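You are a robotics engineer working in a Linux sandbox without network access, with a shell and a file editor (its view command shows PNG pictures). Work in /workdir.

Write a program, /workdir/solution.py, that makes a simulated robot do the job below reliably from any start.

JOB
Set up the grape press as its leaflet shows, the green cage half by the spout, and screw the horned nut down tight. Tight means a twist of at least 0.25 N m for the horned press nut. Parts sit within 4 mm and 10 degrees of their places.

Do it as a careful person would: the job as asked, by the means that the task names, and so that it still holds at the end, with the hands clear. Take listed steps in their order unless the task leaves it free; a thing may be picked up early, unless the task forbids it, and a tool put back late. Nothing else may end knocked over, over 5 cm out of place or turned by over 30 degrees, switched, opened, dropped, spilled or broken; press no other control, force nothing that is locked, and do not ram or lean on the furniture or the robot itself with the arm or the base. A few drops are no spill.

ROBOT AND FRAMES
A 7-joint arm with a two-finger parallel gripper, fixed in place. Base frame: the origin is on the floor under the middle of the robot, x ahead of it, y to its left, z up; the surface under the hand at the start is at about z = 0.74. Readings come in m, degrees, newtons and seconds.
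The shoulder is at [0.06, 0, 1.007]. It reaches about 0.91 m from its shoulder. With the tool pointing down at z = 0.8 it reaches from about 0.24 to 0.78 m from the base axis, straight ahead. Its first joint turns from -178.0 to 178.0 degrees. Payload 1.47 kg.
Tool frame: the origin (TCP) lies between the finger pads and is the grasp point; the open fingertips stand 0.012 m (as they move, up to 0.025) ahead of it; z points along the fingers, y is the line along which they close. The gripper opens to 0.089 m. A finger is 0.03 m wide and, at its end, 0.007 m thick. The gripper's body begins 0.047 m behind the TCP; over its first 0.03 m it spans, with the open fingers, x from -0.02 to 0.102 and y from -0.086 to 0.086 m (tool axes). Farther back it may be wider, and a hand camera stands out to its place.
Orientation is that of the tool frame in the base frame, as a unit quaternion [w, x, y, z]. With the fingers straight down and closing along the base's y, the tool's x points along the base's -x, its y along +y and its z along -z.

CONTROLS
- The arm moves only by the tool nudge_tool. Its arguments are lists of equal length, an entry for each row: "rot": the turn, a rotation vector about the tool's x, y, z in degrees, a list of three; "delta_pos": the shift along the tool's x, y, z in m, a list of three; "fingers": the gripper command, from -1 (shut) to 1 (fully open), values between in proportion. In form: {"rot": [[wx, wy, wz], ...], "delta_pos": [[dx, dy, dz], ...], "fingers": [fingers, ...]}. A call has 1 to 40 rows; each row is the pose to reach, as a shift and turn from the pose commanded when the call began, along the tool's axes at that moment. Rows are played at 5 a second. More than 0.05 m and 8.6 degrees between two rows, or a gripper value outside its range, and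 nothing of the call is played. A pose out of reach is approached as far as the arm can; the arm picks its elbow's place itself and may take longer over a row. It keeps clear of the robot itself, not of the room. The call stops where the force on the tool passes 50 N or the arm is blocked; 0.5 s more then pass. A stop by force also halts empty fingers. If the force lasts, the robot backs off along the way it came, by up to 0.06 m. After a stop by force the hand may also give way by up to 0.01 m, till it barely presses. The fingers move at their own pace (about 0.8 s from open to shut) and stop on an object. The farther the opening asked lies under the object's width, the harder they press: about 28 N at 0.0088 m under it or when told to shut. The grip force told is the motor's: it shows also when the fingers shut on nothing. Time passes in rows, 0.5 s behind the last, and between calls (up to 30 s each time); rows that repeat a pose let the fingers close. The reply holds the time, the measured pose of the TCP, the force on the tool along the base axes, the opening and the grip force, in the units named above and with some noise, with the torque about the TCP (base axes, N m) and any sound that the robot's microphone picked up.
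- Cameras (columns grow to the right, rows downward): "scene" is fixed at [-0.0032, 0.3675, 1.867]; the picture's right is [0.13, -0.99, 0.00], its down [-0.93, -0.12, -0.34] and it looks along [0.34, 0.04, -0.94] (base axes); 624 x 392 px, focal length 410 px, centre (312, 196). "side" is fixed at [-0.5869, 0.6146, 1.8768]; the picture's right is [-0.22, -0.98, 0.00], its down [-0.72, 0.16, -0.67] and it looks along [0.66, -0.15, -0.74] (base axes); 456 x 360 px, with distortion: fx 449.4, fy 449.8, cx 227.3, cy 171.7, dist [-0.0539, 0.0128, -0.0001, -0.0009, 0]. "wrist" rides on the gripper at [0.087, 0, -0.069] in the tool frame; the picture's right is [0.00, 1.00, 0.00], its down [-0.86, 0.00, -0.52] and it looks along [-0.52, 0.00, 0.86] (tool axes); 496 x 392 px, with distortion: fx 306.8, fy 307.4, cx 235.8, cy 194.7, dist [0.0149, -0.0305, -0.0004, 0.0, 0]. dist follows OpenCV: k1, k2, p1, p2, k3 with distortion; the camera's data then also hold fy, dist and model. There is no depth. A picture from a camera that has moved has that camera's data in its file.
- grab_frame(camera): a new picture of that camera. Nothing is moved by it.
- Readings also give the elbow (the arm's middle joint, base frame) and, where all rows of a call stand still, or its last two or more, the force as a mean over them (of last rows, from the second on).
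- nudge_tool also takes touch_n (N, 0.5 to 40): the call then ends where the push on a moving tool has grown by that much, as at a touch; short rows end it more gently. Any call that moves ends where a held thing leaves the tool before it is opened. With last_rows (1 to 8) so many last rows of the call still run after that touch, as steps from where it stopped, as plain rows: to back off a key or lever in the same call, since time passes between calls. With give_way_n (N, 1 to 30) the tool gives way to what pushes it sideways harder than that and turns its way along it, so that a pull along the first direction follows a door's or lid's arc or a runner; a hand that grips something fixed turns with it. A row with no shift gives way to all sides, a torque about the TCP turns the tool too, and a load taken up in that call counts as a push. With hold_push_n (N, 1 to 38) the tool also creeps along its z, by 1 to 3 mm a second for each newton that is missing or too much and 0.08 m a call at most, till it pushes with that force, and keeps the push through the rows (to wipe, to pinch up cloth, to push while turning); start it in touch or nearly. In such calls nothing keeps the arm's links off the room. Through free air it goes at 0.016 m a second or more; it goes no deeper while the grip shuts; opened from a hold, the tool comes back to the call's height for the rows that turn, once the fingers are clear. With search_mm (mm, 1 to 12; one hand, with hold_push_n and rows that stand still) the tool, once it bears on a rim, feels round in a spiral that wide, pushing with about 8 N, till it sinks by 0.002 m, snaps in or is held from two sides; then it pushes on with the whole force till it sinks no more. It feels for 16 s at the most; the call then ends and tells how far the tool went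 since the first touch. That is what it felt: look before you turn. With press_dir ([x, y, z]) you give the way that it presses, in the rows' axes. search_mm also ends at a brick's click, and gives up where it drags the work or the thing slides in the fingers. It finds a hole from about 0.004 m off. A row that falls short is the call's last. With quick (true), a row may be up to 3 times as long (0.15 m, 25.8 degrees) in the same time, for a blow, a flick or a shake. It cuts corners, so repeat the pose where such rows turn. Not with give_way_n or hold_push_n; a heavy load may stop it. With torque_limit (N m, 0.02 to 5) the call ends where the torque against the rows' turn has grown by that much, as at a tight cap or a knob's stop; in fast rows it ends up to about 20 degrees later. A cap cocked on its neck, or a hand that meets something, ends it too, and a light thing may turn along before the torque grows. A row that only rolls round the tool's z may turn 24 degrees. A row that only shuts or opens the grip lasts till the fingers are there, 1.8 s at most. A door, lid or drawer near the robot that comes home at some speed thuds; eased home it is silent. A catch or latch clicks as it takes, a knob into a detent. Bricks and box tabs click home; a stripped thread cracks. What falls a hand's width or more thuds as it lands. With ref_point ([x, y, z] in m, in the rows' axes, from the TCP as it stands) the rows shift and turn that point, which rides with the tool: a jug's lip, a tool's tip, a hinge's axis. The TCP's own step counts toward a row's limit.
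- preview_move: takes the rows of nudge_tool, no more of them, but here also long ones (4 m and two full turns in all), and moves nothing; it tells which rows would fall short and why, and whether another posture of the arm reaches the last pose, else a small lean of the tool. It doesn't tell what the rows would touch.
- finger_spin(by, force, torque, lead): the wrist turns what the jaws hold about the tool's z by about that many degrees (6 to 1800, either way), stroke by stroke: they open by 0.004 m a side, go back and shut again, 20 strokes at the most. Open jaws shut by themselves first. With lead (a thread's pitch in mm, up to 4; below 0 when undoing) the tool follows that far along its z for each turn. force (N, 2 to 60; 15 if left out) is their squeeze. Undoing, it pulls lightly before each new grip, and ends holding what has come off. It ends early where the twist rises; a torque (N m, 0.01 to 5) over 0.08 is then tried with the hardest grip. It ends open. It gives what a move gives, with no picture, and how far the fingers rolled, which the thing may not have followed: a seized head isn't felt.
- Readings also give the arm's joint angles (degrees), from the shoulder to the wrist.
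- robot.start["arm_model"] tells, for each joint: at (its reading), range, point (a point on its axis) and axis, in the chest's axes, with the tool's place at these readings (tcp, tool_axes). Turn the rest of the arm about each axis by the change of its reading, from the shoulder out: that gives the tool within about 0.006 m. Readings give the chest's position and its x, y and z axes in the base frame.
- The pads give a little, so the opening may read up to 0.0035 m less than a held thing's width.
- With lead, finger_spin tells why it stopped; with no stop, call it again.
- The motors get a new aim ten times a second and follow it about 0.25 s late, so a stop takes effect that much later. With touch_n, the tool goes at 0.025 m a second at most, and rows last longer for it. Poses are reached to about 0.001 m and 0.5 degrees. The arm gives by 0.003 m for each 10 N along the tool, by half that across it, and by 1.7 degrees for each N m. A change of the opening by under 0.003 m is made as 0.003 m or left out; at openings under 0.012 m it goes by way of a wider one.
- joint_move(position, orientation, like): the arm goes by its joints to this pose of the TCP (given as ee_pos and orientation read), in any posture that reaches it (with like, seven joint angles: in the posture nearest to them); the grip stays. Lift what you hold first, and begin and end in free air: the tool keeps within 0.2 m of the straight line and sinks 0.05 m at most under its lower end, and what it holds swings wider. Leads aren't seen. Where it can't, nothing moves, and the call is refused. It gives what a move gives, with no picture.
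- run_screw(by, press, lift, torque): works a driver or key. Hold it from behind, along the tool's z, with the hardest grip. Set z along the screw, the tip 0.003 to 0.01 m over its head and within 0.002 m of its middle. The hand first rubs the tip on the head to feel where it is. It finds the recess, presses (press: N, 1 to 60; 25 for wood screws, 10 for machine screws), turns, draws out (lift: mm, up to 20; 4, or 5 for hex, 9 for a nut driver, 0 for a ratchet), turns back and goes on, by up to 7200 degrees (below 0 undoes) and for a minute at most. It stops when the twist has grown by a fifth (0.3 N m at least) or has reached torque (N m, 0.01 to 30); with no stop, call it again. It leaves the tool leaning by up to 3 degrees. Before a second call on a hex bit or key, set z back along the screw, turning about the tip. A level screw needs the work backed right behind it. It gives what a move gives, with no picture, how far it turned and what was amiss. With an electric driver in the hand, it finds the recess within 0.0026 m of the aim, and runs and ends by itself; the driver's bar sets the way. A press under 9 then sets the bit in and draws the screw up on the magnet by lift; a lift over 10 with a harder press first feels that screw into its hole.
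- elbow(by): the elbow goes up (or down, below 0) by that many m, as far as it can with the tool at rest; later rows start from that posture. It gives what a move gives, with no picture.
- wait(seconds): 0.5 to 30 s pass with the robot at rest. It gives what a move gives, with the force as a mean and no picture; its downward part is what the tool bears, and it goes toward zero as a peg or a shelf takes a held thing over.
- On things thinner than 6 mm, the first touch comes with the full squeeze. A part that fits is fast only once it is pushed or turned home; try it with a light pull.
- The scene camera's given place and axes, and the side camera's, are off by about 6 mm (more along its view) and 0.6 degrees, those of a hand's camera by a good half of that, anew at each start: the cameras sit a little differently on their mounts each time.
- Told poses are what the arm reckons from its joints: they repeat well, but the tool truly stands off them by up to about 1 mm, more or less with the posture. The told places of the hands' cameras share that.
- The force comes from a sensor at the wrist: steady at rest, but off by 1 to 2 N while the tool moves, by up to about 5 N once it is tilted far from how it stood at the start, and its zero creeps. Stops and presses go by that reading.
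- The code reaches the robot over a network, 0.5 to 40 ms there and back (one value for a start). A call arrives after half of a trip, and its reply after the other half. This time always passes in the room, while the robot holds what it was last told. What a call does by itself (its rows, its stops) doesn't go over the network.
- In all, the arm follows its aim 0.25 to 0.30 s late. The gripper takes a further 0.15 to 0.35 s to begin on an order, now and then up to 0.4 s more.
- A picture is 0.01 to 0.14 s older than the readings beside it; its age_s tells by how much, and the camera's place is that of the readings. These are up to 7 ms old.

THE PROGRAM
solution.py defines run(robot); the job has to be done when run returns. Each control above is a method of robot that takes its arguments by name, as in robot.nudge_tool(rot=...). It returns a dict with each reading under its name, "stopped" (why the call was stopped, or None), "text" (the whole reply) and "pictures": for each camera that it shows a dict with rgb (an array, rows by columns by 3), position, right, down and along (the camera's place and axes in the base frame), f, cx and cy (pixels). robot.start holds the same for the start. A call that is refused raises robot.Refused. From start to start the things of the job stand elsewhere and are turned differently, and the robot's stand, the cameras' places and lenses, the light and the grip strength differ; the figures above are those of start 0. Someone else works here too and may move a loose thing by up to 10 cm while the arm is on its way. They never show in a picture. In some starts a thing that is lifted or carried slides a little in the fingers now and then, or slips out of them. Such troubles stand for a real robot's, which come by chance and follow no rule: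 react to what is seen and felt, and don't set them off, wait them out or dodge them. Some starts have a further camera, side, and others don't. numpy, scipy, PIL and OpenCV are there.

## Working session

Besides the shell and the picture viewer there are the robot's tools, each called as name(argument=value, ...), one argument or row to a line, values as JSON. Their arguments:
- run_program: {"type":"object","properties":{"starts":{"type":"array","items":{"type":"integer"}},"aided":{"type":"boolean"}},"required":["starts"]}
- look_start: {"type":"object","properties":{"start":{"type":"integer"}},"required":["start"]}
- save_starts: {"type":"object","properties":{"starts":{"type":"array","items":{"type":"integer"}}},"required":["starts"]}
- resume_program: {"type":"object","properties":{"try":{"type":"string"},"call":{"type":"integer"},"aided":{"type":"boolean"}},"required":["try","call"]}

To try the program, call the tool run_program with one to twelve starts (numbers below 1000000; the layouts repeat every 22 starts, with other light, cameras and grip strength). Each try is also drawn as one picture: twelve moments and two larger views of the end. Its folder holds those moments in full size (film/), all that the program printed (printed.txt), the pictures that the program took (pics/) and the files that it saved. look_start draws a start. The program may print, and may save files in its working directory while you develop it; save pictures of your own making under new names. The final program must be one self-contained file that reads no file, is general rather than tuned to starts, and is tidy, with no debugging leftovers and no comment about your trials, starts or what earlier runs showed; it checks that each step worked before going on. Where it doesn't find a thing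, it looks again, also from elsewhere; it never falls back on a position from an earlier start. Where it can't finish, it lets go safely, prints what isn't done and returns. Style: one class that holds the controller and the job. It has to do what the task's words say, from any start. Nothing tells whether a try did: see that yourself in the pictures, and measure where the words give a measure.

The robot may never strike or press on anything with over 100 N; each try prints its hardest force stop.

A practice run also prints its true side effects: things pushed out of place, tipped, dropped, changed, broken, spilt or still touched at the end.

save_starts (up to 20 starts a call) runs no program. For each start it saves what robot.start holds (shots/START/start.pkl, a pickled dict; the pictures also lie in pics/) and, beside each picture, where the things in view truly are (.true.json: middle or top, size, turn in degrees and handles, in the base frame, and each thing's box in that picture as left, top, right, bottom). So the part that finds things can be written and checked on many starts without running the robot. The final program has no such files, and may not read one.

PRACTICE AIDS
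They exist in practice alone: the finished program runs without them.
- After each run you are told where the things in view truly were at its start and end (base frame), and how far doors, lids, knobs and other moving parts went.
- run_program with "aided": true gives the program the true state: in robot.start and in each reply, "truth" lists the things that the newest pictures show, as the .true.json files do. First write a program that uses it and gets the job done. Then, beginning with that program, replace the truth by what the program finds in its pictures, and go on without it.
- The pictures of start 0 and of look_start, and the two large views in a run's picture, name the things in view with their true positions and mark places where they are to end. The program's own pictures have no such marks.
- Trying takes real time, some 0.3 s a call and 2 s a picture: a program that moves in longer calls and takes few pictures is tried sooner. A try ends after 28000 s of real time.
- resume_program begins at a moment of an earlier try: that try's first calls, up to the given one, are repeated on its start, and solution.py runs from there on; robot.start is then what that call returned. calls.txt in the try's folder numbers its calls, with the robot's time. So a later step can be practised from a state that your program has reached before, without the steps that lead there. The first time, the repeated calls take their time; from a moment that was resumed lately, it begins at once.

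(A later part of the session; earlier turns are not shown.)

```bash
cd /workdir; python3 -c "
import pickle, json, numpy as np
for s in range(22):
    d=pickle.load(open(f'shots/{s}/start.pkl','rb'))
    print(s,d['ee_pos'],d['orientation'],d['joint angles'],d['chest position'],list(d['pictures']), d['pictures']['scene']['position'], d['pictures']['scene']['f'], d['pictures']['wrist']['f'], d['pictures']['wrist']['rgb'].shape)
for s in [1,3,6]:
    print(s)
    for t in json.load(open(f'shots/{s}/pics/000_scene.true.json'))['things']: print(t)
"

```

```text
0 [0.3745, 0.0844, 1.0851] [0.001, 0.0, 1.0, 0.001] [71.5, -41.6, -37.7, 123.8, -23.9, 91.1, -139.1] [0.0001, 0.0001, 1.0069] ['scene', 'wrist', 'side'] [-0.0032  0.3675  1.867 ] 409.6 306.8 (392, 496, 3)
1 [0.3152, 0.2514, 1.1436] [0.0, -0.001, 1.0, 0.001] [44.2, -21.3, 0.3, 109.0, 0.1, 92.2, -135.6] [-0.0003, 0.0001, 1.0071] ['scene', 'wrist', 'side'] [0.3345 0.1531 1.9647] 313.7 306.8 (392, 496, 3)
2 [0.343, 0.2854, 1.1349] [-0.001, -0.002, 1.0, 0.001] [45.0, -13.3, 0.2, 103.3, 0.2, 90.0, -135.1] [0.0, -0.0001, 1.0069] ['scene', 'wrist', 'side'] [0.275  0.0398 1.8846] 367.7 306.8 (392, 496, 3)
3 [0.3419, 0.192, 1.1313] [0.002, 0.0, 1.0, 0.0] [58.3, -26.7, -17.2, 114.0, -7.7, 91.5, -137.5] [0.0, 0.0001, 1.0069] ['scene', 'wrist', 'side'] [0.3905 0.4374 1.9275] 412.4 306.8 (392, 496, 3)
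4 [0.307, 0.2911, 1.1499] [-0.001, 0.0, 1.0, -0.001] [49.2, -16.3, 0.4, 103.6, 0.1, 92.9, -130.5] [-0.0, -0.0, 1.0071] ['scene', 'wrist', 'side'] [ 0.3759 -0.1787  2.2145] 455.6 306.8 (392, 496, 3)
5 [0.4364, 0.2032, 1.0648] [0.0, 0.0, 1.0, 0.0] [52.5, -10.9, -21.7, 111.6, -4.1, 78.6, -148.1] [-0.0001, 0.0, 1.007] ['scene', 'wrist', 'side'] [0.1857 0.4976 1.893 ] 336.9 306.8 (392, 496, 3)
6 [0.3767, -0.0529, 1.0742] [0.001, 0.0, 1.0, -0.001] [-99.1, -67.4, 45.5, 122.8, 44.4, 109.6, 120.4] [-0.0001, 0.0, 1.0072] ['scene', 'wrist', 'side'] [0.1804 0.1294 1.8662] 538.5 306.8 (392, 496, 3)
7 [0.3734, 0.1171, 1.0679] [0.0, 0.0, 1.0, 0.0] [69.9, -37.0, -35.5, 125.8, -20.5, 85.9, -138.3] [0.0003, 0.0001, 1.0068] ['scene', 'wrist', 'side'] [ 0.0331 -0.3451  2.1448] 534.2 306.8 (392, 496, 3)
8 [0.4197, 0.2473, 1.1372] [0.0, 0.001, 1.0, 0.0] [35.3, -6.5, -0.7, 96.1, -0.1, 90.4, -145.3] [-0.0, 0.0001, 1.007] ['scene', 'wrist', 'side'] [0.5141 0.4243 1.9042] 538.2 306.8 (392, 496, 3)
9 [0.3349, 0.3992, 1.1283] [0.0, 0.001, 1.0, -0.001] [55.1, 2.8, 0.3, 87.1, 0.0, 90.2, -124.5] [0.0, -0.0001, 1.007] ['scene', 'wrist', 'side'] [ 2.3550e-01 -1.2000e-03  2.1951e+00] 531.3 306.8 (392, 496, 3)
10 [0.2111, 0.3156, 1.1181] [0.0, 0.0, 1.0, 0.0] [64.0, -23.9, 0.3, 115.3, 0.1, 88.5, -115.7] [0.0001, 0.0, 1.007] ['scene', 'wrist', 'side'] [0.201  0.2491 1.9134] 448.8 306.8 (392, 496, 3)
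11 [0.2181, 0.4255, 1.1655] [0.0, 0.0, 1.0, 0.0] [69.3, -1.5, 0.4, 85.9, 0.0, 95.6, -110.4] [-0.0001, -0.0001, 1.007] ['scene', 'wrist', 'side'] [ 0.3637 -0.0824  2.2301] 464.0 306.8 (392, 496, 3)
12 [0.4206, 0.3031, 1.1415] [0.0, 0.0, 1.0, 0.0] [39.5, 0.6, 0.6, 87.5, 0.0, 91.9, -139.9] [-0.0001, 0.0001, 1.007] ['scene', 'wrist', 'side'] [0.0442 0.4047 1.8642] 349.2 306.8 (392, 496, 3)
13 [0.3843, 0.2581, 1.0901] [0.0, 0.0, 1.0, 0.0] [40.0, -12.3, -1.3, 109.8, -0.3, 82.6, -141.2] [-0.0002, 0.0, 1.007] ['scene', 'wrist', 'side'] [0.3172 0.0036 1.8369] 474.5 306.8 (392, 496, 3)
14 [0.3723, -0.0581, 1.1414] [0.0, 0.001, 1.0, 0.0] [-93.1, -53.9, 41.7, 111.7, 34.8, 110.0, 128.1] [-0.0, 0.0003, 1.0072] ['scene', 'wrist', 'side'] [ 0.282  -0.0639  2.1831] 538.5 306.8 (392, 496, 3)
15 [0.3846, 0.0745, 1.0977] [0.0, 0.0, 1.0, 0.0] [79.9, -44.8, -42.4, 119.7, -28.5, 95.8, -136.1] [0.0002, -0.0, 1.0068] ['scene', 'wrist', 'side'] [0.1961 0.2285 1.8971] 422.4 306.8 (392, 496, 3)
16 [0.2255, 0.3573, 1.1237] [0.0, 0.001, 1.0, 0.0] [64.6, -15.4, 0.4, 107.1, 0.1, 88.2, -114.9] [-0.0001, 0.0001, 1.0071] ['scene', 'wrist', 'side'] [0.2506 0.208  1.9687] 452.4 306.8 (392, 496, 3)
17 [0.1964, 0.4392, 1.1452] [0.0, 0.0, 1.0, 0.0] [71.7, -1.5, 1.0, 89.2, 0.0, 92.3, -107.2] [0.0, -0.0001, 1.0071] ['scene', 'wrist', 'side'] [0.2374 0.0447 1.897 ] 538.5 306.8 (392, 496, 3)
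18 [0.1526, 0.4797, 1.1149] [0.0, 0.0, 1.0, 0.0] [78.1, 2.9, 1.0, 89.2, 0.0, 87.9, -100.9] [-0.0001, 0.0, 1.007] ['scene', 'wrist', 'side'] [0.2148 0.14   1.924 ] 501.9 306.8 (392, 496, 3)
19 [0.375, 0.3469, 1.1299] [0.0, 0.001, 1.0, 0.0] [45.3, -0.5, 2.5, 90.7, 0.0, 89.8, -132.2] [0.0001, 0.0, 1.007] ['scene', 'wrist', 'side'] [0.6873 0.6062 1.8461] 493.2 306.8 (392, 496, 3)
20 [0.1011, 0.3896, 1.1047] [0.0, 0.0, 1.0, 0.0] [83.4, -16.3, 0.4, 111.2, 0.1, 85.2, -96.1] [0.0, -0.0001, 1.0068] ['scene', 'wrist', 'side'] [0.1332 0.161  1.8994] 538.5 306.8 (392, 496, 3)
21 [0.4043, 0.004, 1.0793] [0.0, 0.001, 1.0, 0.0] [83.0, -55.6, -48.6, 119.9, -39.1, 101.0, -138.3] [-0.0002, -0.0002, 1.0069] ['scene', 'wrist', 'side'] [-0.0287  0.2303  1.8743] 432.0 306.8 (392, 496, 3)
1
{'name': 'black-banded cage half', 'centre': [0.27, 0.638, 0.781], 'size': [0.208, 0.09, 0.082], 'yaw': -44.0, 'tilt': 0, 'foot_top_z': [0.74, 0.822], 'box': [283, 89, 324, 130]}
{'name': 'green-banded cage half', 'centre': [0.151, 0.603, 0.781], 'size': [0.208, 0.09, 0.082], 'yaw': -45.0, 'tilt': 0, 'foot_top_z': [0.74, 0.822], 'box': [252, 94, 293, 138]}
{'name': 'half-moon board', 'centre': [0.552, 0.379, 0.756], 'size': [0.136, 0.067, 0.033], 'yaw': -10.0, 'tilt': 0, 'foot_top_z': [0.74, 0.773], 'box': [351, 171, 385, 191]}
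{'name': 'half-moon board', 'centre': [0.704, 0.241, 0.756], 'size': [0.136, 0.067, 0.033], 'yaw': -37.0, 'tilt': 0, 'foot_top_z': [0.74, 0.773], 'box': [389, 204, 422, 232]}
{'name': 'press block', 'centre': [0.414, 0.315, 0.752], 'size': [0.1, 0.024, 0.024], 'yaw': 40.0, 'tilt': 0, 'foot_top_z': [0.74, 0.764], 'box': [324, 185, 346, 206]}
{'name': 'press block', 'centre': [0.463, 0.271, 0.752], 'size': [0.1, 0.024, 0.024], 'yaw': 36.0, 'tilt': 0, 'foot_top_z': [0.74, 0.764], 'box': [335, 196, 359, 216]}
{'name': 'press block', 'centre': [0.51, 0.207, 0.752], 'size': [0.1, 0.024, 0.024], 'yaw': 37.0, 'tilt': 0, 'foot_top_z': [0.74, 0.764], 'box': [347, 213, 372, 233]}
{'name': 'press block', 'centre': [0.587, 0.201, 0.752], 'size': [0.1, 0.024, 0.024], 'yaw': 55.0, 'tilt': 0, 'foot_top_z': [0.74, 0.764], 'box': [369, 212, 389, 237]}
{'name': 'press block', 'centre': [0.626, 0.161, 0.752], 'size': [0.1, 0.024, 0.024], 'yaw': 38.0, 'tilt': 0, 'foot_top_z': [0.74, 0.764], 'box': [377, 225, 402, 245]}
{'name': 'press block', 'centre': [0.635, 0.048, 0.752], 'size': [0.1, 0.024, 0.024], 'yaw': 47.0, 'tilt': 0, 'foot_top_z': [0.74, 0.764], 'box': [381, 253, 404, 277]}
{'name': 'spindle sleeve', 'centre': [0.335, 0.222, 0.77], 'size': [0.024, 0.024, 0.06], 'yaw': -33.0, 'tilt': 0, 'foot_top_z': [0.74, 0.8]}
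{'name': 'red pressure plate', 'centre': [0.115, 0.5, 0.75], 'size': [0.084, 0.048, 0.02], 'yaw': -65.0, 'tilt': 0, 'foot_top_z': [0.74, 0.76], 'box': [250, 138, 269, 161]}
{'name': 'brass thrust ring', 'centre': [0.227, 0.448, 0.744], 'size': [0.036, 0.036, 0.009], 'yaw': -74.0, 'tilt': 0, 'foot_top_z': [0.74, 0.749], 'box': [283, 158, 292, 167]}
{'name': 'cage pin', 'centre': [0.428, 0.144, 0.779], 'size': [0.016, 0.016, 0.077], 'yaw': -45.0, 'tilt': 2, 'foot_top_z': [0.74, 0.817]}
{'name': 'cage pin', 'centre': [0.459, 0.114, 0.779], 'size': [0.016, 0.016, 0.077], 'yaw': -45.0, 'tilt': 2, 'foot_top_z': [0.74, 0.817]}
{'name': 'brass spout strainer', 'centre': [0.495, 0.078, 0.775], 'size': [0.034, 0.008, 0.039], 'yaw': 45.0, 'tilt': 0, 'foot_top_z': [0.756, 0.795]}
3
{'name': 'black-banded cage half', 'centre': [0.216, 0.715, 0.781], 'size': [0.208, 0.09, 0.082], 'yaw': -34.0, 'tilt': 0, 'foot_top_z': [0.74, 0.822], 'box': [367, 288, 443, 331]}
{'name': 'green-banded cage half', 'centre': [0.178, 0.548, 0.781], 'size': [0.208, 0.09, 0.082], 'yaw': -52.0, 'tilt': 0, 'foot_top_z': [0.74, 0.822], 'box': [357, 226, 426, 277]}
{'name': 'half-moon board', 'centre': [0.534, 0.42, 0.756], 'size': [0.136, 0.067, 0.033], 'yaw': -60.0, 'tilt': 0, 'foot_top_z': [0.74, 0.773], 'box': [245, 227, 285, 266]}
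{'name': 'half-moon board', 'centre': [0.713, 0.317, 0.756], 'size': [0.136, 0.067, 0.033], 'yaw': -25.0, 'tilt': 0, 'foot_top_z': [0.74, 0.773], 'box': [167, 229, 215, 253]}
{'name': 'press block', 'centre': [0.432, 0.317, 0.752], 'size': [0.1, 0.024, 0.024], 'yaw': 50.0, 'tilt': 0, 'foot_top_z': [0.74, 0.764], 'box': [271, 186, 290, 222]}
{'name': 'press block', 'centre': [0.443, 0.252, 0.752], 'size': [0.1, 0.024, 0.024], 'yaw': 33.0, 'tilt': 0, 'foot_top_z': [0.74, 0.764], 'box': [256, 168, 282, 201]}
{'name': 'press block', 'centre': [0.537, 0.258, 0.752], 'size': [0.1, 0.024, 0.024], 'yaw': 38.0, 'tilt': 0, 'foot_top_z': [0.74, 0.764], 'box': [227, 182, 252, 216]}
{'name': 'press block', 'centre': [0.549, 0.171, 0.752], 'size': [0.1, 0.024, 0.024], 'yaw': 34.0, 'tilt': 0, 'foot_top_z': [0.74, 0.764], 'box': [211, 156, 238, 190]}
{'name': 'press block', 'centre': [0.584, 0.122, 0.752], 'size': [0.1, 0.024, 0.024], 'yaw': 43.0, 'tilt': 0, 'foot_top_z': [0.74, 0.764], 'box': [195, 145, 219, 180]}
{'name': 'press block', 'centre': [0.637, 0.067, 0.752], 'size': [0.1, 0.024, 0.024], 'yaw': 46.0, 'tilt': 0, 'foot_top_z': [0.74, 0.764], 'box': [172, 134, 195, 170]}
{'name': 'spindle sleeve', 'centre': [0.348, 0.214, 0.77], 'size': [0.024, 0.024, 0.06], 'yaw': -61.0, 'tilt': 0, 'foot_top_z': [0.74, 0.8], 'box': [289, 153, 299, 165]}
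{'name': 'red pressure plate', 'centre': [0.096, 0.461, 0.75], 'size': [0.084, 0.048, 0.02], 'yaw': -54.0, 'tilt': 0, 'foot_top_z': [0.74, 0.76], 'box': [391, 191, 424, 221]}
{'name': 'brass thrust ring', 'centre': [0.227, 0.316, 0.744], 'size': [0.036, 0.036, 0.009], 'yaw': -51.0, 'tilt': 0, 'foot_top_z': [0.74, 0.749], 'box': [340, 171, 352, 183]}
{'name': 'cage pin', 'centre': [0.428, 0.144, 0.779], 'size': [0.016, 0.016, 0.077], 'yaw': -45.0, 'tilt': 2, 'foot_top_z': [0.74, 0.817], 'box': [254, 141, 261, 149]}
{'name': 'cage pin', 'centre': [0.459, 0.114, 0.779], 'size': [0.016, 0.016, 0.077], 'yaw': -45.0, 'tilt': 2, 'foot_top_z': [0.74, 0.817], 'box': [240, 136, 247, 144]}
{'name': 'brass spout strainer', 'centre': [0.495, 0.078, 0.775], 'size': [0.034, 0.008, 0.039], 'yaw': 45.0, 'tilt': 0, 'foot_top_z': [0.756, 0.795], 'box': [224, 128, 232, 141]}
6
{'name': 'black-banded cage half', 'centre': [0.305, 0.705, 0.781], 'size': [0.208, 0.09, 0.082], 'yaw': -36.0, 'tilt': 0, 'foot_top_z': [0.74, 0.822], 'box': [145, 122, 239, 171]}
{'name': 'green-banded cage half', 'centre': [0.212, 0.608, 0.781], 'size': [0.208, 0.09, 0.082], 'yaw': -41.0, 'tilt': 0, 'foot_top_z': [0.74, 0.822], 'box': [131, 177, 230, 227]}
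{'name': 'half-moon board', 'centre': [0.546, 0.397, 0.756], 'size': [0.136, 0.067, 0.033], 'yaw': -26.0, 'tilt': 0, 'foot_top_z': [0.74, 0.773], 'box': [335, 173, 396, 209]}
{'name': 'half-moon board', 'centre': [0.685, 0.222, 0.756], 'size': [0.136, 0.067, 0.033], 'yaw': -52.0, 'tilt': 0, 'foot_top_z': [0.74, 0.773], 'box': [428, 194, 492, 231]}
{'name': 'press block', 'centre': [0.385, 0.246, 0.752], 'size': [0.1, 0.024, 0.024], 'yaw': 51.0, 'tilt': 0, 'foot_top_z': [0.74, 0.764], 'box': [344, 261, 357, 297]}
{'name': 'press block', 'centre': [0.493, 0.255, 0.752], 'size': [0.1, 0.024, 0.024], 'yaw': 36.0, 'tilt': 0, 'foot_top_z': [0.74, 0.764], 'box': [375, 226, 398, 275]}
{'name': 'press block', 'centre': [0.519, 0.21, 0.752], 'size': [0.1, 0.024, 0.024], 'yaw': 47.0, 'tilt': 0, 'foot_top_z': [0.74, 0.764], 'box': [403, 235, 417, 284]}
{'name': 'press block', 'centre': [0.545, 0.159, 0.752], 'size': [0.1, 0.024, 0.024], 'yaw': 49.0, 'tilt': 0, 'foot_top_z': [0.74, 0.764], 'box': [428, 246, 443, 295]}
{'name': 'press block', 'centre': [0.6, 0.128, 0.752], 'size': [0.1, 0.024, 0.024], 'yaw': 50.0, 'tilt': 0, 'foot_top_z': [0.74, 0.764], 'box': [456, 241, 474, 290]}
{'name': 'press block', 'centre': [0.624, 0.079, 0.752], 'size': [0.1, 0.024, 0.024], 'yaw': 50.0, 'tilt': 0, 'foot_top_z': [0.74, 0.764], 'box': [480, 252, 499, 302]}
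{'name': 'spindle sleeve', 'centre': [0.278, 0.223, 0.77], 'size': [0.024, 0.024, 0.06], 'yaw': -34.0, 'tilt': 0, 'foot_top_z': [0.74, 0.8]}
{'name': 'red pressure plate', 'centre': [0.106, 0.519, 0.75], 'size': [0.084, 0.048, 0.02], 'yaw': -43.0, 'tilt': 0, 'foot_top_z': [0.74, 0.76], 'box': [144, 255, 188, 281]}
{'name': 'brass thrust ring', 'centre': [0.213, 0.386, 0.744], 'size': [0.036, 0.036, 0.009], 'yaw': -54.0, 'tilt': 0, 'foot_top_z': [0.74, 0.749], 'box': [235, 277, 253, 294]}
{'name': 'cage pin', 'centre': [0.428, 0.144, 0.779], 'size': [0.016, 0.016, 0.077], 'yaw': -45.0, 'tilt': 2, 'foot_top_z': [0.74, 0.817], 'box': [398, 302, 408, 312]}
{'name': 'cage pin', 'centre': [0.459, 0.114, 0.779], 'size': [0.016, 0.016, 0.077], 'yaw': -45.0, 'tilt': 2, 'foot_top_z': [0.74, 0.817], 'box': [420, 304, 430, 314]}
{'name': 'brass spout strainer', 'centre': [0.495, 0.078, 0.775], 'size': [0.034, 0.008, 0.039], 'yaw': 45.0, 'tilt': 0, 'foot_top_z': [0.756, 0.795], 'box': [446, 304, 452, 324]}
```

```bash
cd /workdir; cat > geo.py <<'E'
import numpy as np, json, cv2
def ray(cam,uv):
    K=np.array([[cam['f'],0,cam['cx']],[0,cam.get('fy',cam['f']),cam['cy']],[0,0,1.]])
    d=np.array(cam.get('dist',[0,0,0,0,0]),float)
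    xy=cv2.undistortPoints(np.array(uv,float).reshape(-1,1,2),K,d).reshape(-1,2)
    R=np.array([cam['right'],cam['down'],cam['along']])
    return np.c_[xy,np.ones(len(xy))]@R
def onz(cam,uv,z):
    r=ray(cam,uv); p=np.array(cam['position'])
    return p+r*((z-p[2])/r[:,2])[:,None]
def proj(cam,P):
    R=np.array([cam['right'],cam['down'],cam['along']])
    q=(np.array(P,float).reshape(-1,3)-cam['position'])@R.T
    K=np.array([[cam['f'],0,cam['cx']],[0,cam.get('fy',cam['f']),cam['cy']],[0,0,1.]])
    d=np.array(cam.get('dist',[0,0,0,0,0]),float)
    return cv2.projectPoints(q,np.zeros(3),np.zeros(3),K,d)[0].reshape(-1,2)
def tri(cams,uvs):
    A=np.zeros((3,3));b=np.zeros(3)
    for c,uv in zip(cams,uvs):
        r=ray(c,uv)[0]; r/=np.linalg.norm(r); M=np.eye(3)-np.outer(r,r); A+=M;b+=M@np.array(c['position'])
    return np.linalg.solve(A,b)
E
python3 -c "
from geo import *
c=json.load(open('shots/0/pics/000_scene.json'));s=json.load(open('shots/0/pics/000_side.json'))
print(onz(c,[(224,167),(339,98)],0.74))
for a,b in [((172,78),(95,98)),((314,4),(183,38)),((224,167),(160,165)),((339,98),(222,107)),((294,179),(213,168))]:
    print(tri([c,s],[a,b]))
print(onz(c,[(296,198),(324,235),(207,340)],0.78))
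"
```

```text
[[0.46069193 0.69265478 0.74      ]
 [0.74415902 0.37489605 0.74      ]]
[0.55611669 0.77716463 1.02498635]
[0.83025539 0.46412299 1.02464125]
[0.38967274 0.63086875 0.87796542]
[0.6919372  0.36296878 0.80669205]
[0.42036213 0.45735995 0.78485829]
[[ 0.37597035  0.46095599  0.78      ]
 [ 0.27940162  0.37029307  0.78      ]
 [-0.02583672  0.62965528  0.78      ]]
```

```bash
cd /workdir; cat > lib_explore.py <<'E'
import numpy as np, cv2, pickle
from scipy.spatial.transform import Rotation as Rot
CAM_P=np.array([0.087,0,-0.069])
def quat(R):
    x,y,z,w=Rot.from_matrix(R).as_quat(); return [float(w),float(x),float(y),float(z)]
def mat(q):
    w,x,y,z=q; return Rot.from_quat([x,y,z,w]).as_matrix()
def down(psi):
    c,s=np.cos(np.radians(psi)),np.sin(np.radians(psi))
    return np.array([[c,s,0],[s,-c,0],[0,0,-1.]])
def look_pose(target,dist,az,el):
    """camera at dist from target, looking along azimuth az, el degrees below the horizon; picture upright"""
    a,e=np.radians(az),np.radians(el)
    along=np.array([np.cos(a)*np.cos(e),np.sin(a)*np.cos(e),-np.sin(e)])
    right=np.array([np.sin(a),-np.cos(a),0]); dn=np.cross(along,right)
    Cb=np.c_[right,dn,along]
    Ct=np.c_[[0,1,0],[-0.8556,0,-0.5175],[-0.5175,0,0.8556]]
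    R=Cb@Ct.T
    U,_,V=np.linalg.svd(R);R=U@V
    return np.array(target)-along*dist-R@CAM_P,R
class X:
    def __init__(s,robot):
        s.r=robot; s.last=robot.start; s.p=np.array(s.last['ee_pos']); s.R=mat(s.last['orientation']); s.g=1.0; s.n=0
    def jm(s,p,R,like=None):
        kw={} if like is None else {'like':like}
        try:
            s.last=s.r.joint_move(position=[float(v) for v in p],orientation=quat(R),**kw)
        except s.r.Refused as e:
            print('refused',e); return False
        s.p,s.R=np.array(p,float),R
        print('jm',s.last['stopped'],s.last['ee_pos'],s.last['joint angles'],s.last['time_s'])
        return True
    def go(s,p,R=None,g=None,step=0.04,astep=8,**kw):
        R=s.R if R is None else R
        g=s.g if g is None else g
        d=s.R.T@(np.array(p)-s.p); w=Rot.from_matrix(s.R.T@R).as_rotvec(degrees=True)
        n=int(max(1,np.ceil(np.linalg.norm(d)/step),np.ceil(np.linalg.norm(w)/astep)))
        t=np.arange(1,n+1)[:,None]/n
        s.last=s.r.nudge_tool(rot=(t*w).tolist(),delta_pos=(t*d).tolist(),fingers=[g]*n,**kw)
        s.g=g
        if s.last['stopped']: s.p=np.array(s.last['ee_pos']); s.R=mat(s.last['orientation'])
        else: s.p,s.R=np.array(p,float),R
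        print('go',s.last['stopped'],s.last['ee_pos'],s.last['contact_force'],s.last['joint angles'],s.last['time_s'])
        return s.last
    def pic(s,name,cam='wrist'):
        r=s.r.grab_frame(camera=cam)
        pickle.dump(r,open(f'{name}.pkl','wb'))
        return r
E
cat lib_explore.py > solution.py; cat >> solution.py <<'E'
def run(robot):
    x=X(robot)
    print(robot.start.keys())
    for t in robot.start.get('truth',[]): print(t)
    bl=np.array([0.46,0.693,0.74]);br=np.array([0.744,0.375,0.74]);tl=np.array([0.556,0.777,1.025])
    def L(u,v): return bl+(br-bl)*u+(tl-bl)*v
    p,R=look_pose(L(.5,.5),0.36,42,35)
    x.jm(p,R,like=[45,-30,0,60,0,0,0])
    r=x.pic('l0'); print(r['text']); print(r.keys())
    k=1
    for v in (0.75,0.45,0.2):
        us=(0.18,0.5,0.82) if v!=0.45 else (0.82,0.5,0.18)
        for u in us:
            p,R=look_pose(L(u,v),0.19,42,32 if v>0.3 else 45)
            x.go(p,R); x.pic(f'l{k}'); k+=1
E
```

```text
(no output)
```

run_program(
  starts=[0],
  aided=true,
)

```text
start 0: the program ran to its end; ended at 17 s after 20 calls; force stops 0; side effects: none; picture: runs/003_start0/film.png
truly, at the start (base frame, m): black-banded cage half middle [0.285, 0.693, 0.781], turned -76.0 degrees; green-banded cage half middle [0.151, 0.603, 0.781], turned -45.0 degrees; half-moon board middle [0.539, 0.393, 0.756], turned -65.0 degrees; half-moon board middle [0.719, 0.216, 0.756], turned -58.0 degrees; press block middle [0.436, 0.305, 0.752], turned 73.0 degrees; press block middle [0.489, 0.25, 0.752], turned 43.0 degrees; press block middle [0.544, 0.226, 0.752], turned 39.0 degrees; press block middle [0.564, 0.179, 0.752], turned 48.0 degrees; press block middle [0.606, 0.136, 0.752], turned 39.0 degrees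; press block middle [0.666, 0.088, 0.752], turned 68.0 degrees; spindle sleeve middle [0.263, 0.254, 0.77], turned -52.0 degrees; red pressure plate middle [0.11, 0.519, 0.75], turned -48.0 degrees; brass thrust ring middle [0.198, 0.416, 0.744], turned -34.0 degrees; cage pin middle [0.428, 0.144, 0.779], turned -45.0 degrees; cage pin middle [0.459, 0.114, 0.779], turned -45.0 degrees; brass spout strainer middle [0.495, 0.078, 0.775], turned 45.0 degrees
truly, at the end (base frame, m): black-banded cage half middle [0.285, 0.693, 0.781], turned -76.0 degrees; green-banded cage half middle [0.151, 0.603, 0.781], turned -45.0 degrees; half-moon board middle [0.539, 0.393, 0.756], turned -65.0 degrees; half-moon board middle [0.719, 0.216, 0.756], turned -58.0 degrees; press block middle [0.436, 0.305, 0.752], turned 73.0 degrees; press block middle [0.489, 0.25, 0.752], turned 43.0 degrees; press block middle [0.544, 0.226, 0.752], turned 39.0 degrees; press block middle [0.564, 0.179, 0.752], turned 48.0 degrees; press block middle [0.606, 0.136, 0.752], turned 39.0 degrees; press block middle [0.666, 0.088, 0.752], turned 68.0 degrees; spindle sleeve middle [0.263, 0.254, 0.77], turned -52.0 degrees; red pressure plate middle [0.11, 0.519, 0.75], turned -48.0 degrees; brass thrust ring middle [0.198, 0.416, 0.744], turned -34.0 degrees; cage pin middle [0.428, 0.144, 0.779], turned -45.0 degrees; cage pin middle [0.459, 0.114, 0.779], turned -45.0 degrees; brass spout strainer middle [0.495, 0.078, 0.775], turned 45.0 degrees
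'foot_top_z': [0.74, 0.764]}
{'name': 'press block', 'centre': [0.606, 0.136, 0.752], 'size': [0.1, 0.024, 0.024], 'yaw': 39.0, 'tilt': 0, 'foot_top_z': [0.74, 0.764]}
{'name': 'press block', 'centre': [0.666, 0.088, 0.752], 'size': [0.1, 0.024, 0.024], 'yaw': 68.0, 'tilt': 0, 'foot_top_z': [0.74, 0.764]}
{'name': 'spindle sleeve', 'centre': [0.263, 0.254, 0.77], 'size': [0.024, 0.024, 0.06], 'yaw': -52.0, 'tilt': 0, 'foot_top_z': [0.74, 0.8]}
{'name': 'red pressure plate', 'centre': [0.11, 0.519, 0.75], 'size': [0.084, 0.048, 0.02], 'yaw': -48.0, 'tilt': 0, 'foot_top_z': [0.74, 0.76]}
{'name': 'brass thrust ring', 'centre': [0.198, 0.416, 0.744], 'size': [0.036, 0.036, 0.009], 'yaw': -34.0, 'tilt': 0, 'foot_top_z': [0.74, 0.749]}
{'name': 'cage pin', 'centre': [0.428, 0.144, 0.779], 'size': [0.016, 0.016, 0.077], 'yaw': -45.0, 'tilt': 2, 'foot_top_z': [0.74, 0.817]}
{'name': 'cage pin', 'centre': [0.459, 0.114, 0.779], 'size': [0.016, 0.016, 0.077], 'yaw': -45.0, 'tilt': 2, 'foot_top_z': [0.74, 0.817]}
{'name': 'brass spout strainer', 'centre': [0.495, 0.078, 0.775], 'size': [0.034, 0.008, 0.039], 'yaw': 45.0, 'tilt': 0, 'foot_top_z': [0.756, 0.795]}
jm None [0.4772, 0.4213, 0.997] [110.1, 74.3, -83.4, 139.0, -3.4, -68.9, 74.3] 4.9
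taken
dict_keys(['stopped', 'text', 'taken', 'truth', 'pictures'])
go stopped in row 6: the arm was blocked; the commanded pose is now the measured one [0.5142, 0.6059, 0.9784] [0.2, -0.3, 0.1] [102.8, 84.5, -79.1, 101.4, 9.3, -40.8, 72.8] 6.8
go None [0.604, 0.5345, 0.9658] [0.1, 0.1, 0.0] [87.1, 85.7, -78.2, 96.8, 5.9, -51.8, 74.9] 8.2
go None [0.6946, 0.4341, 0.9656] [0.1, 0.0, -0.1] [68.0, 86.6, -78.7, 88.1, 1.3, -62.0, 77.6] 9.6
go None [0.6667, 0.4074, 0.8805] [0.0, 0.1, -0.2] [70.7, 95.0, -73.1, 94.2, 12.5, -67.9, 72.5] 10.9
go None [0.576, 0.5085, 0.8804] [0.0, 0.1, 0.0] [90.1, 92.8, -70.2, 102.0, 18.9, -57.2, 67.9] 12.3
go stopped in row 4: the arm was blocked (hand on something outside); the commanded pose is now the measured one [0.5532, 0.5324, 0.8786] [0.1, 0.0, -0.2] [96.0, 92.0, -68.5, 103.0, 23.8, -50.3, 63.1] 13.6
go stopped in row 2: the arm was blocked (hand on something outside); the commanded pose is now the measured one [0.5526, 0.5278, 0.8714] [0.0, 0.4, 0.1] [96.5, 90.4, -67.5, 104.5, 21.9, -49.4, 62.7] 14.5
go None [0.5553, 0.492, 0.8313] [0.2, 0.1, 0.3] [91.0, 84.8, -65.0, 109.2, 3.3, -57.1, 68.5] 15.5
go None [0.6462, 0.3914, 0.8313] [0.1, 0.2, -0.4] [71.2, 87.5, -67.3, 101.1, -4.2, -68.4, 70.7] 16.9
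```

```bash
cd /workdir; ls -R runs/003_start0 | head -70; cat runs/003_start0/calls.txt | cut -c1-200
```

```text
runs/003_start0:
calls.txt
film
film.png
l0.pkl
l1.pkl
l2.pkl
l3.pkl
l4.pkl
l5.pkl
l6.pkl
l7.pkl
l8.pkl
l9.pkl
pics
printed.txt
solution.py

runs/003_start0/film:
00_0s.png
01_0s.png
02_7s.png
03_7s.png
04_7s.png
05_7s.png
06_12s.png
07_12s.png
08_12s.png
09_12s.png
10_17s.png
11_17s.png

runs/003_start0/pics:
000_scene.json
000_scene.png
000_side.json
000_side.png
000_wrist.json
000_wrist.png
002_wrist.json
002_wrist.png
005_wrist.json
005_wrist.png
007_wrist.json
007_wrist.png
009_wrist.json
009_wrist.png
011_wrist.json
011_wrist.png
014_wrist.json
014_wrist.png
016_wrist.json
016_wrist.png
018_wrist.json
018_wrist.png
020_wrist.json
020_wrist.png
022_wrist.json
022_wrist.png
1 4.9 s joint_move
2 4.9 s grab_frame
3 6.8 s nudge_tool
4 6.8 s grab_frame
5 8.2 s nudge_tool
6 8.3 s grab_frame
7 9.6 s nudge_tool
8 9.6 s grab_frame
9 10.9 s nudge_tool
10 11.0 s grab_frame
11 12.3 s nudge_tool
12 12.3 s grab_frame
13 13.6 s nudge_tool
14 13.6 s grab_frame
15 14.5 s nudge_tool
16 14.5 s grab_frame
17 15.5 s nudge_tool
18 15.5 s grab_frame
19 16.9 s nudge_tool
20 16.9 s grab_frame
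```

View /workdir/runs/003_start0/film.png

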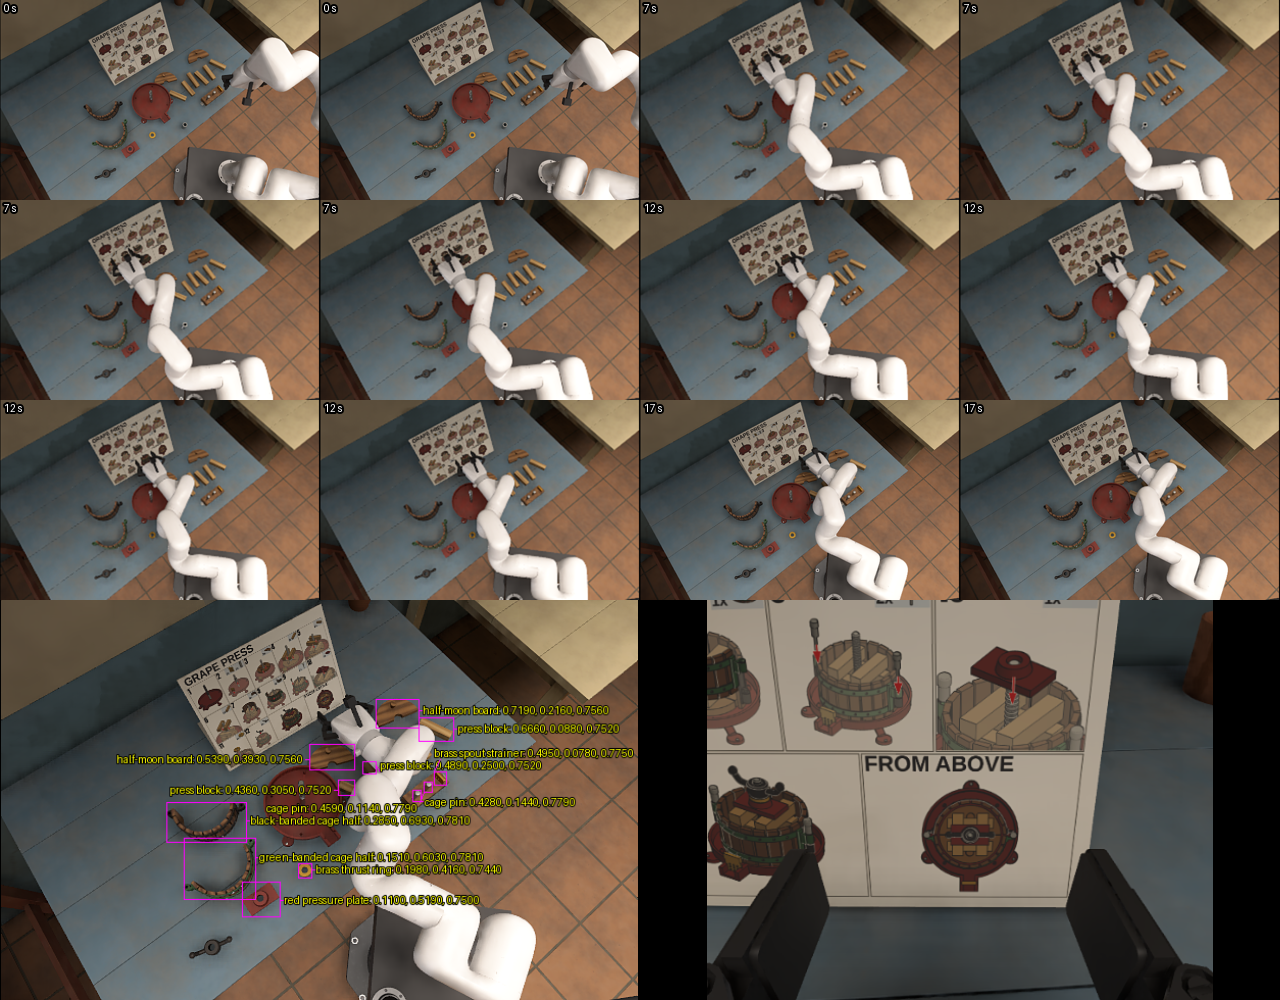

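```bash
cd /workdir; python3 -c "
import cv2,pickle,numpy as np
ims=[pickle.load(open(f'runs/003_start0/l{k}.pkl','rb'))['pictures']['wrist']['rgb'][...,::-1] for k in range(10)]
def en(i,f=2): 
    i=np.clip(i.astype(float)*1.5,0,255).astype(np.uint8)
    return cv2.resize(i,None,fx=f,fy=f,interpolation=cv2.INTER_CUBIC)
cv2.imwrite('v/a.png',en(ims[0],3))
cv2.imwrite('v/b.png',np.vstack([np.hstack([en(ims[1]),en(ims[2])]),np.hstack([en(ims[3]),en(ims[4])])]))
cv2.imwrite('v/c.png',np.vstack([np.hstack([en(ims[5]),en(ims[6])]),np.hstack([en(ims[8]),en(ims[9])])]))
"
```

```text
(no output)
```

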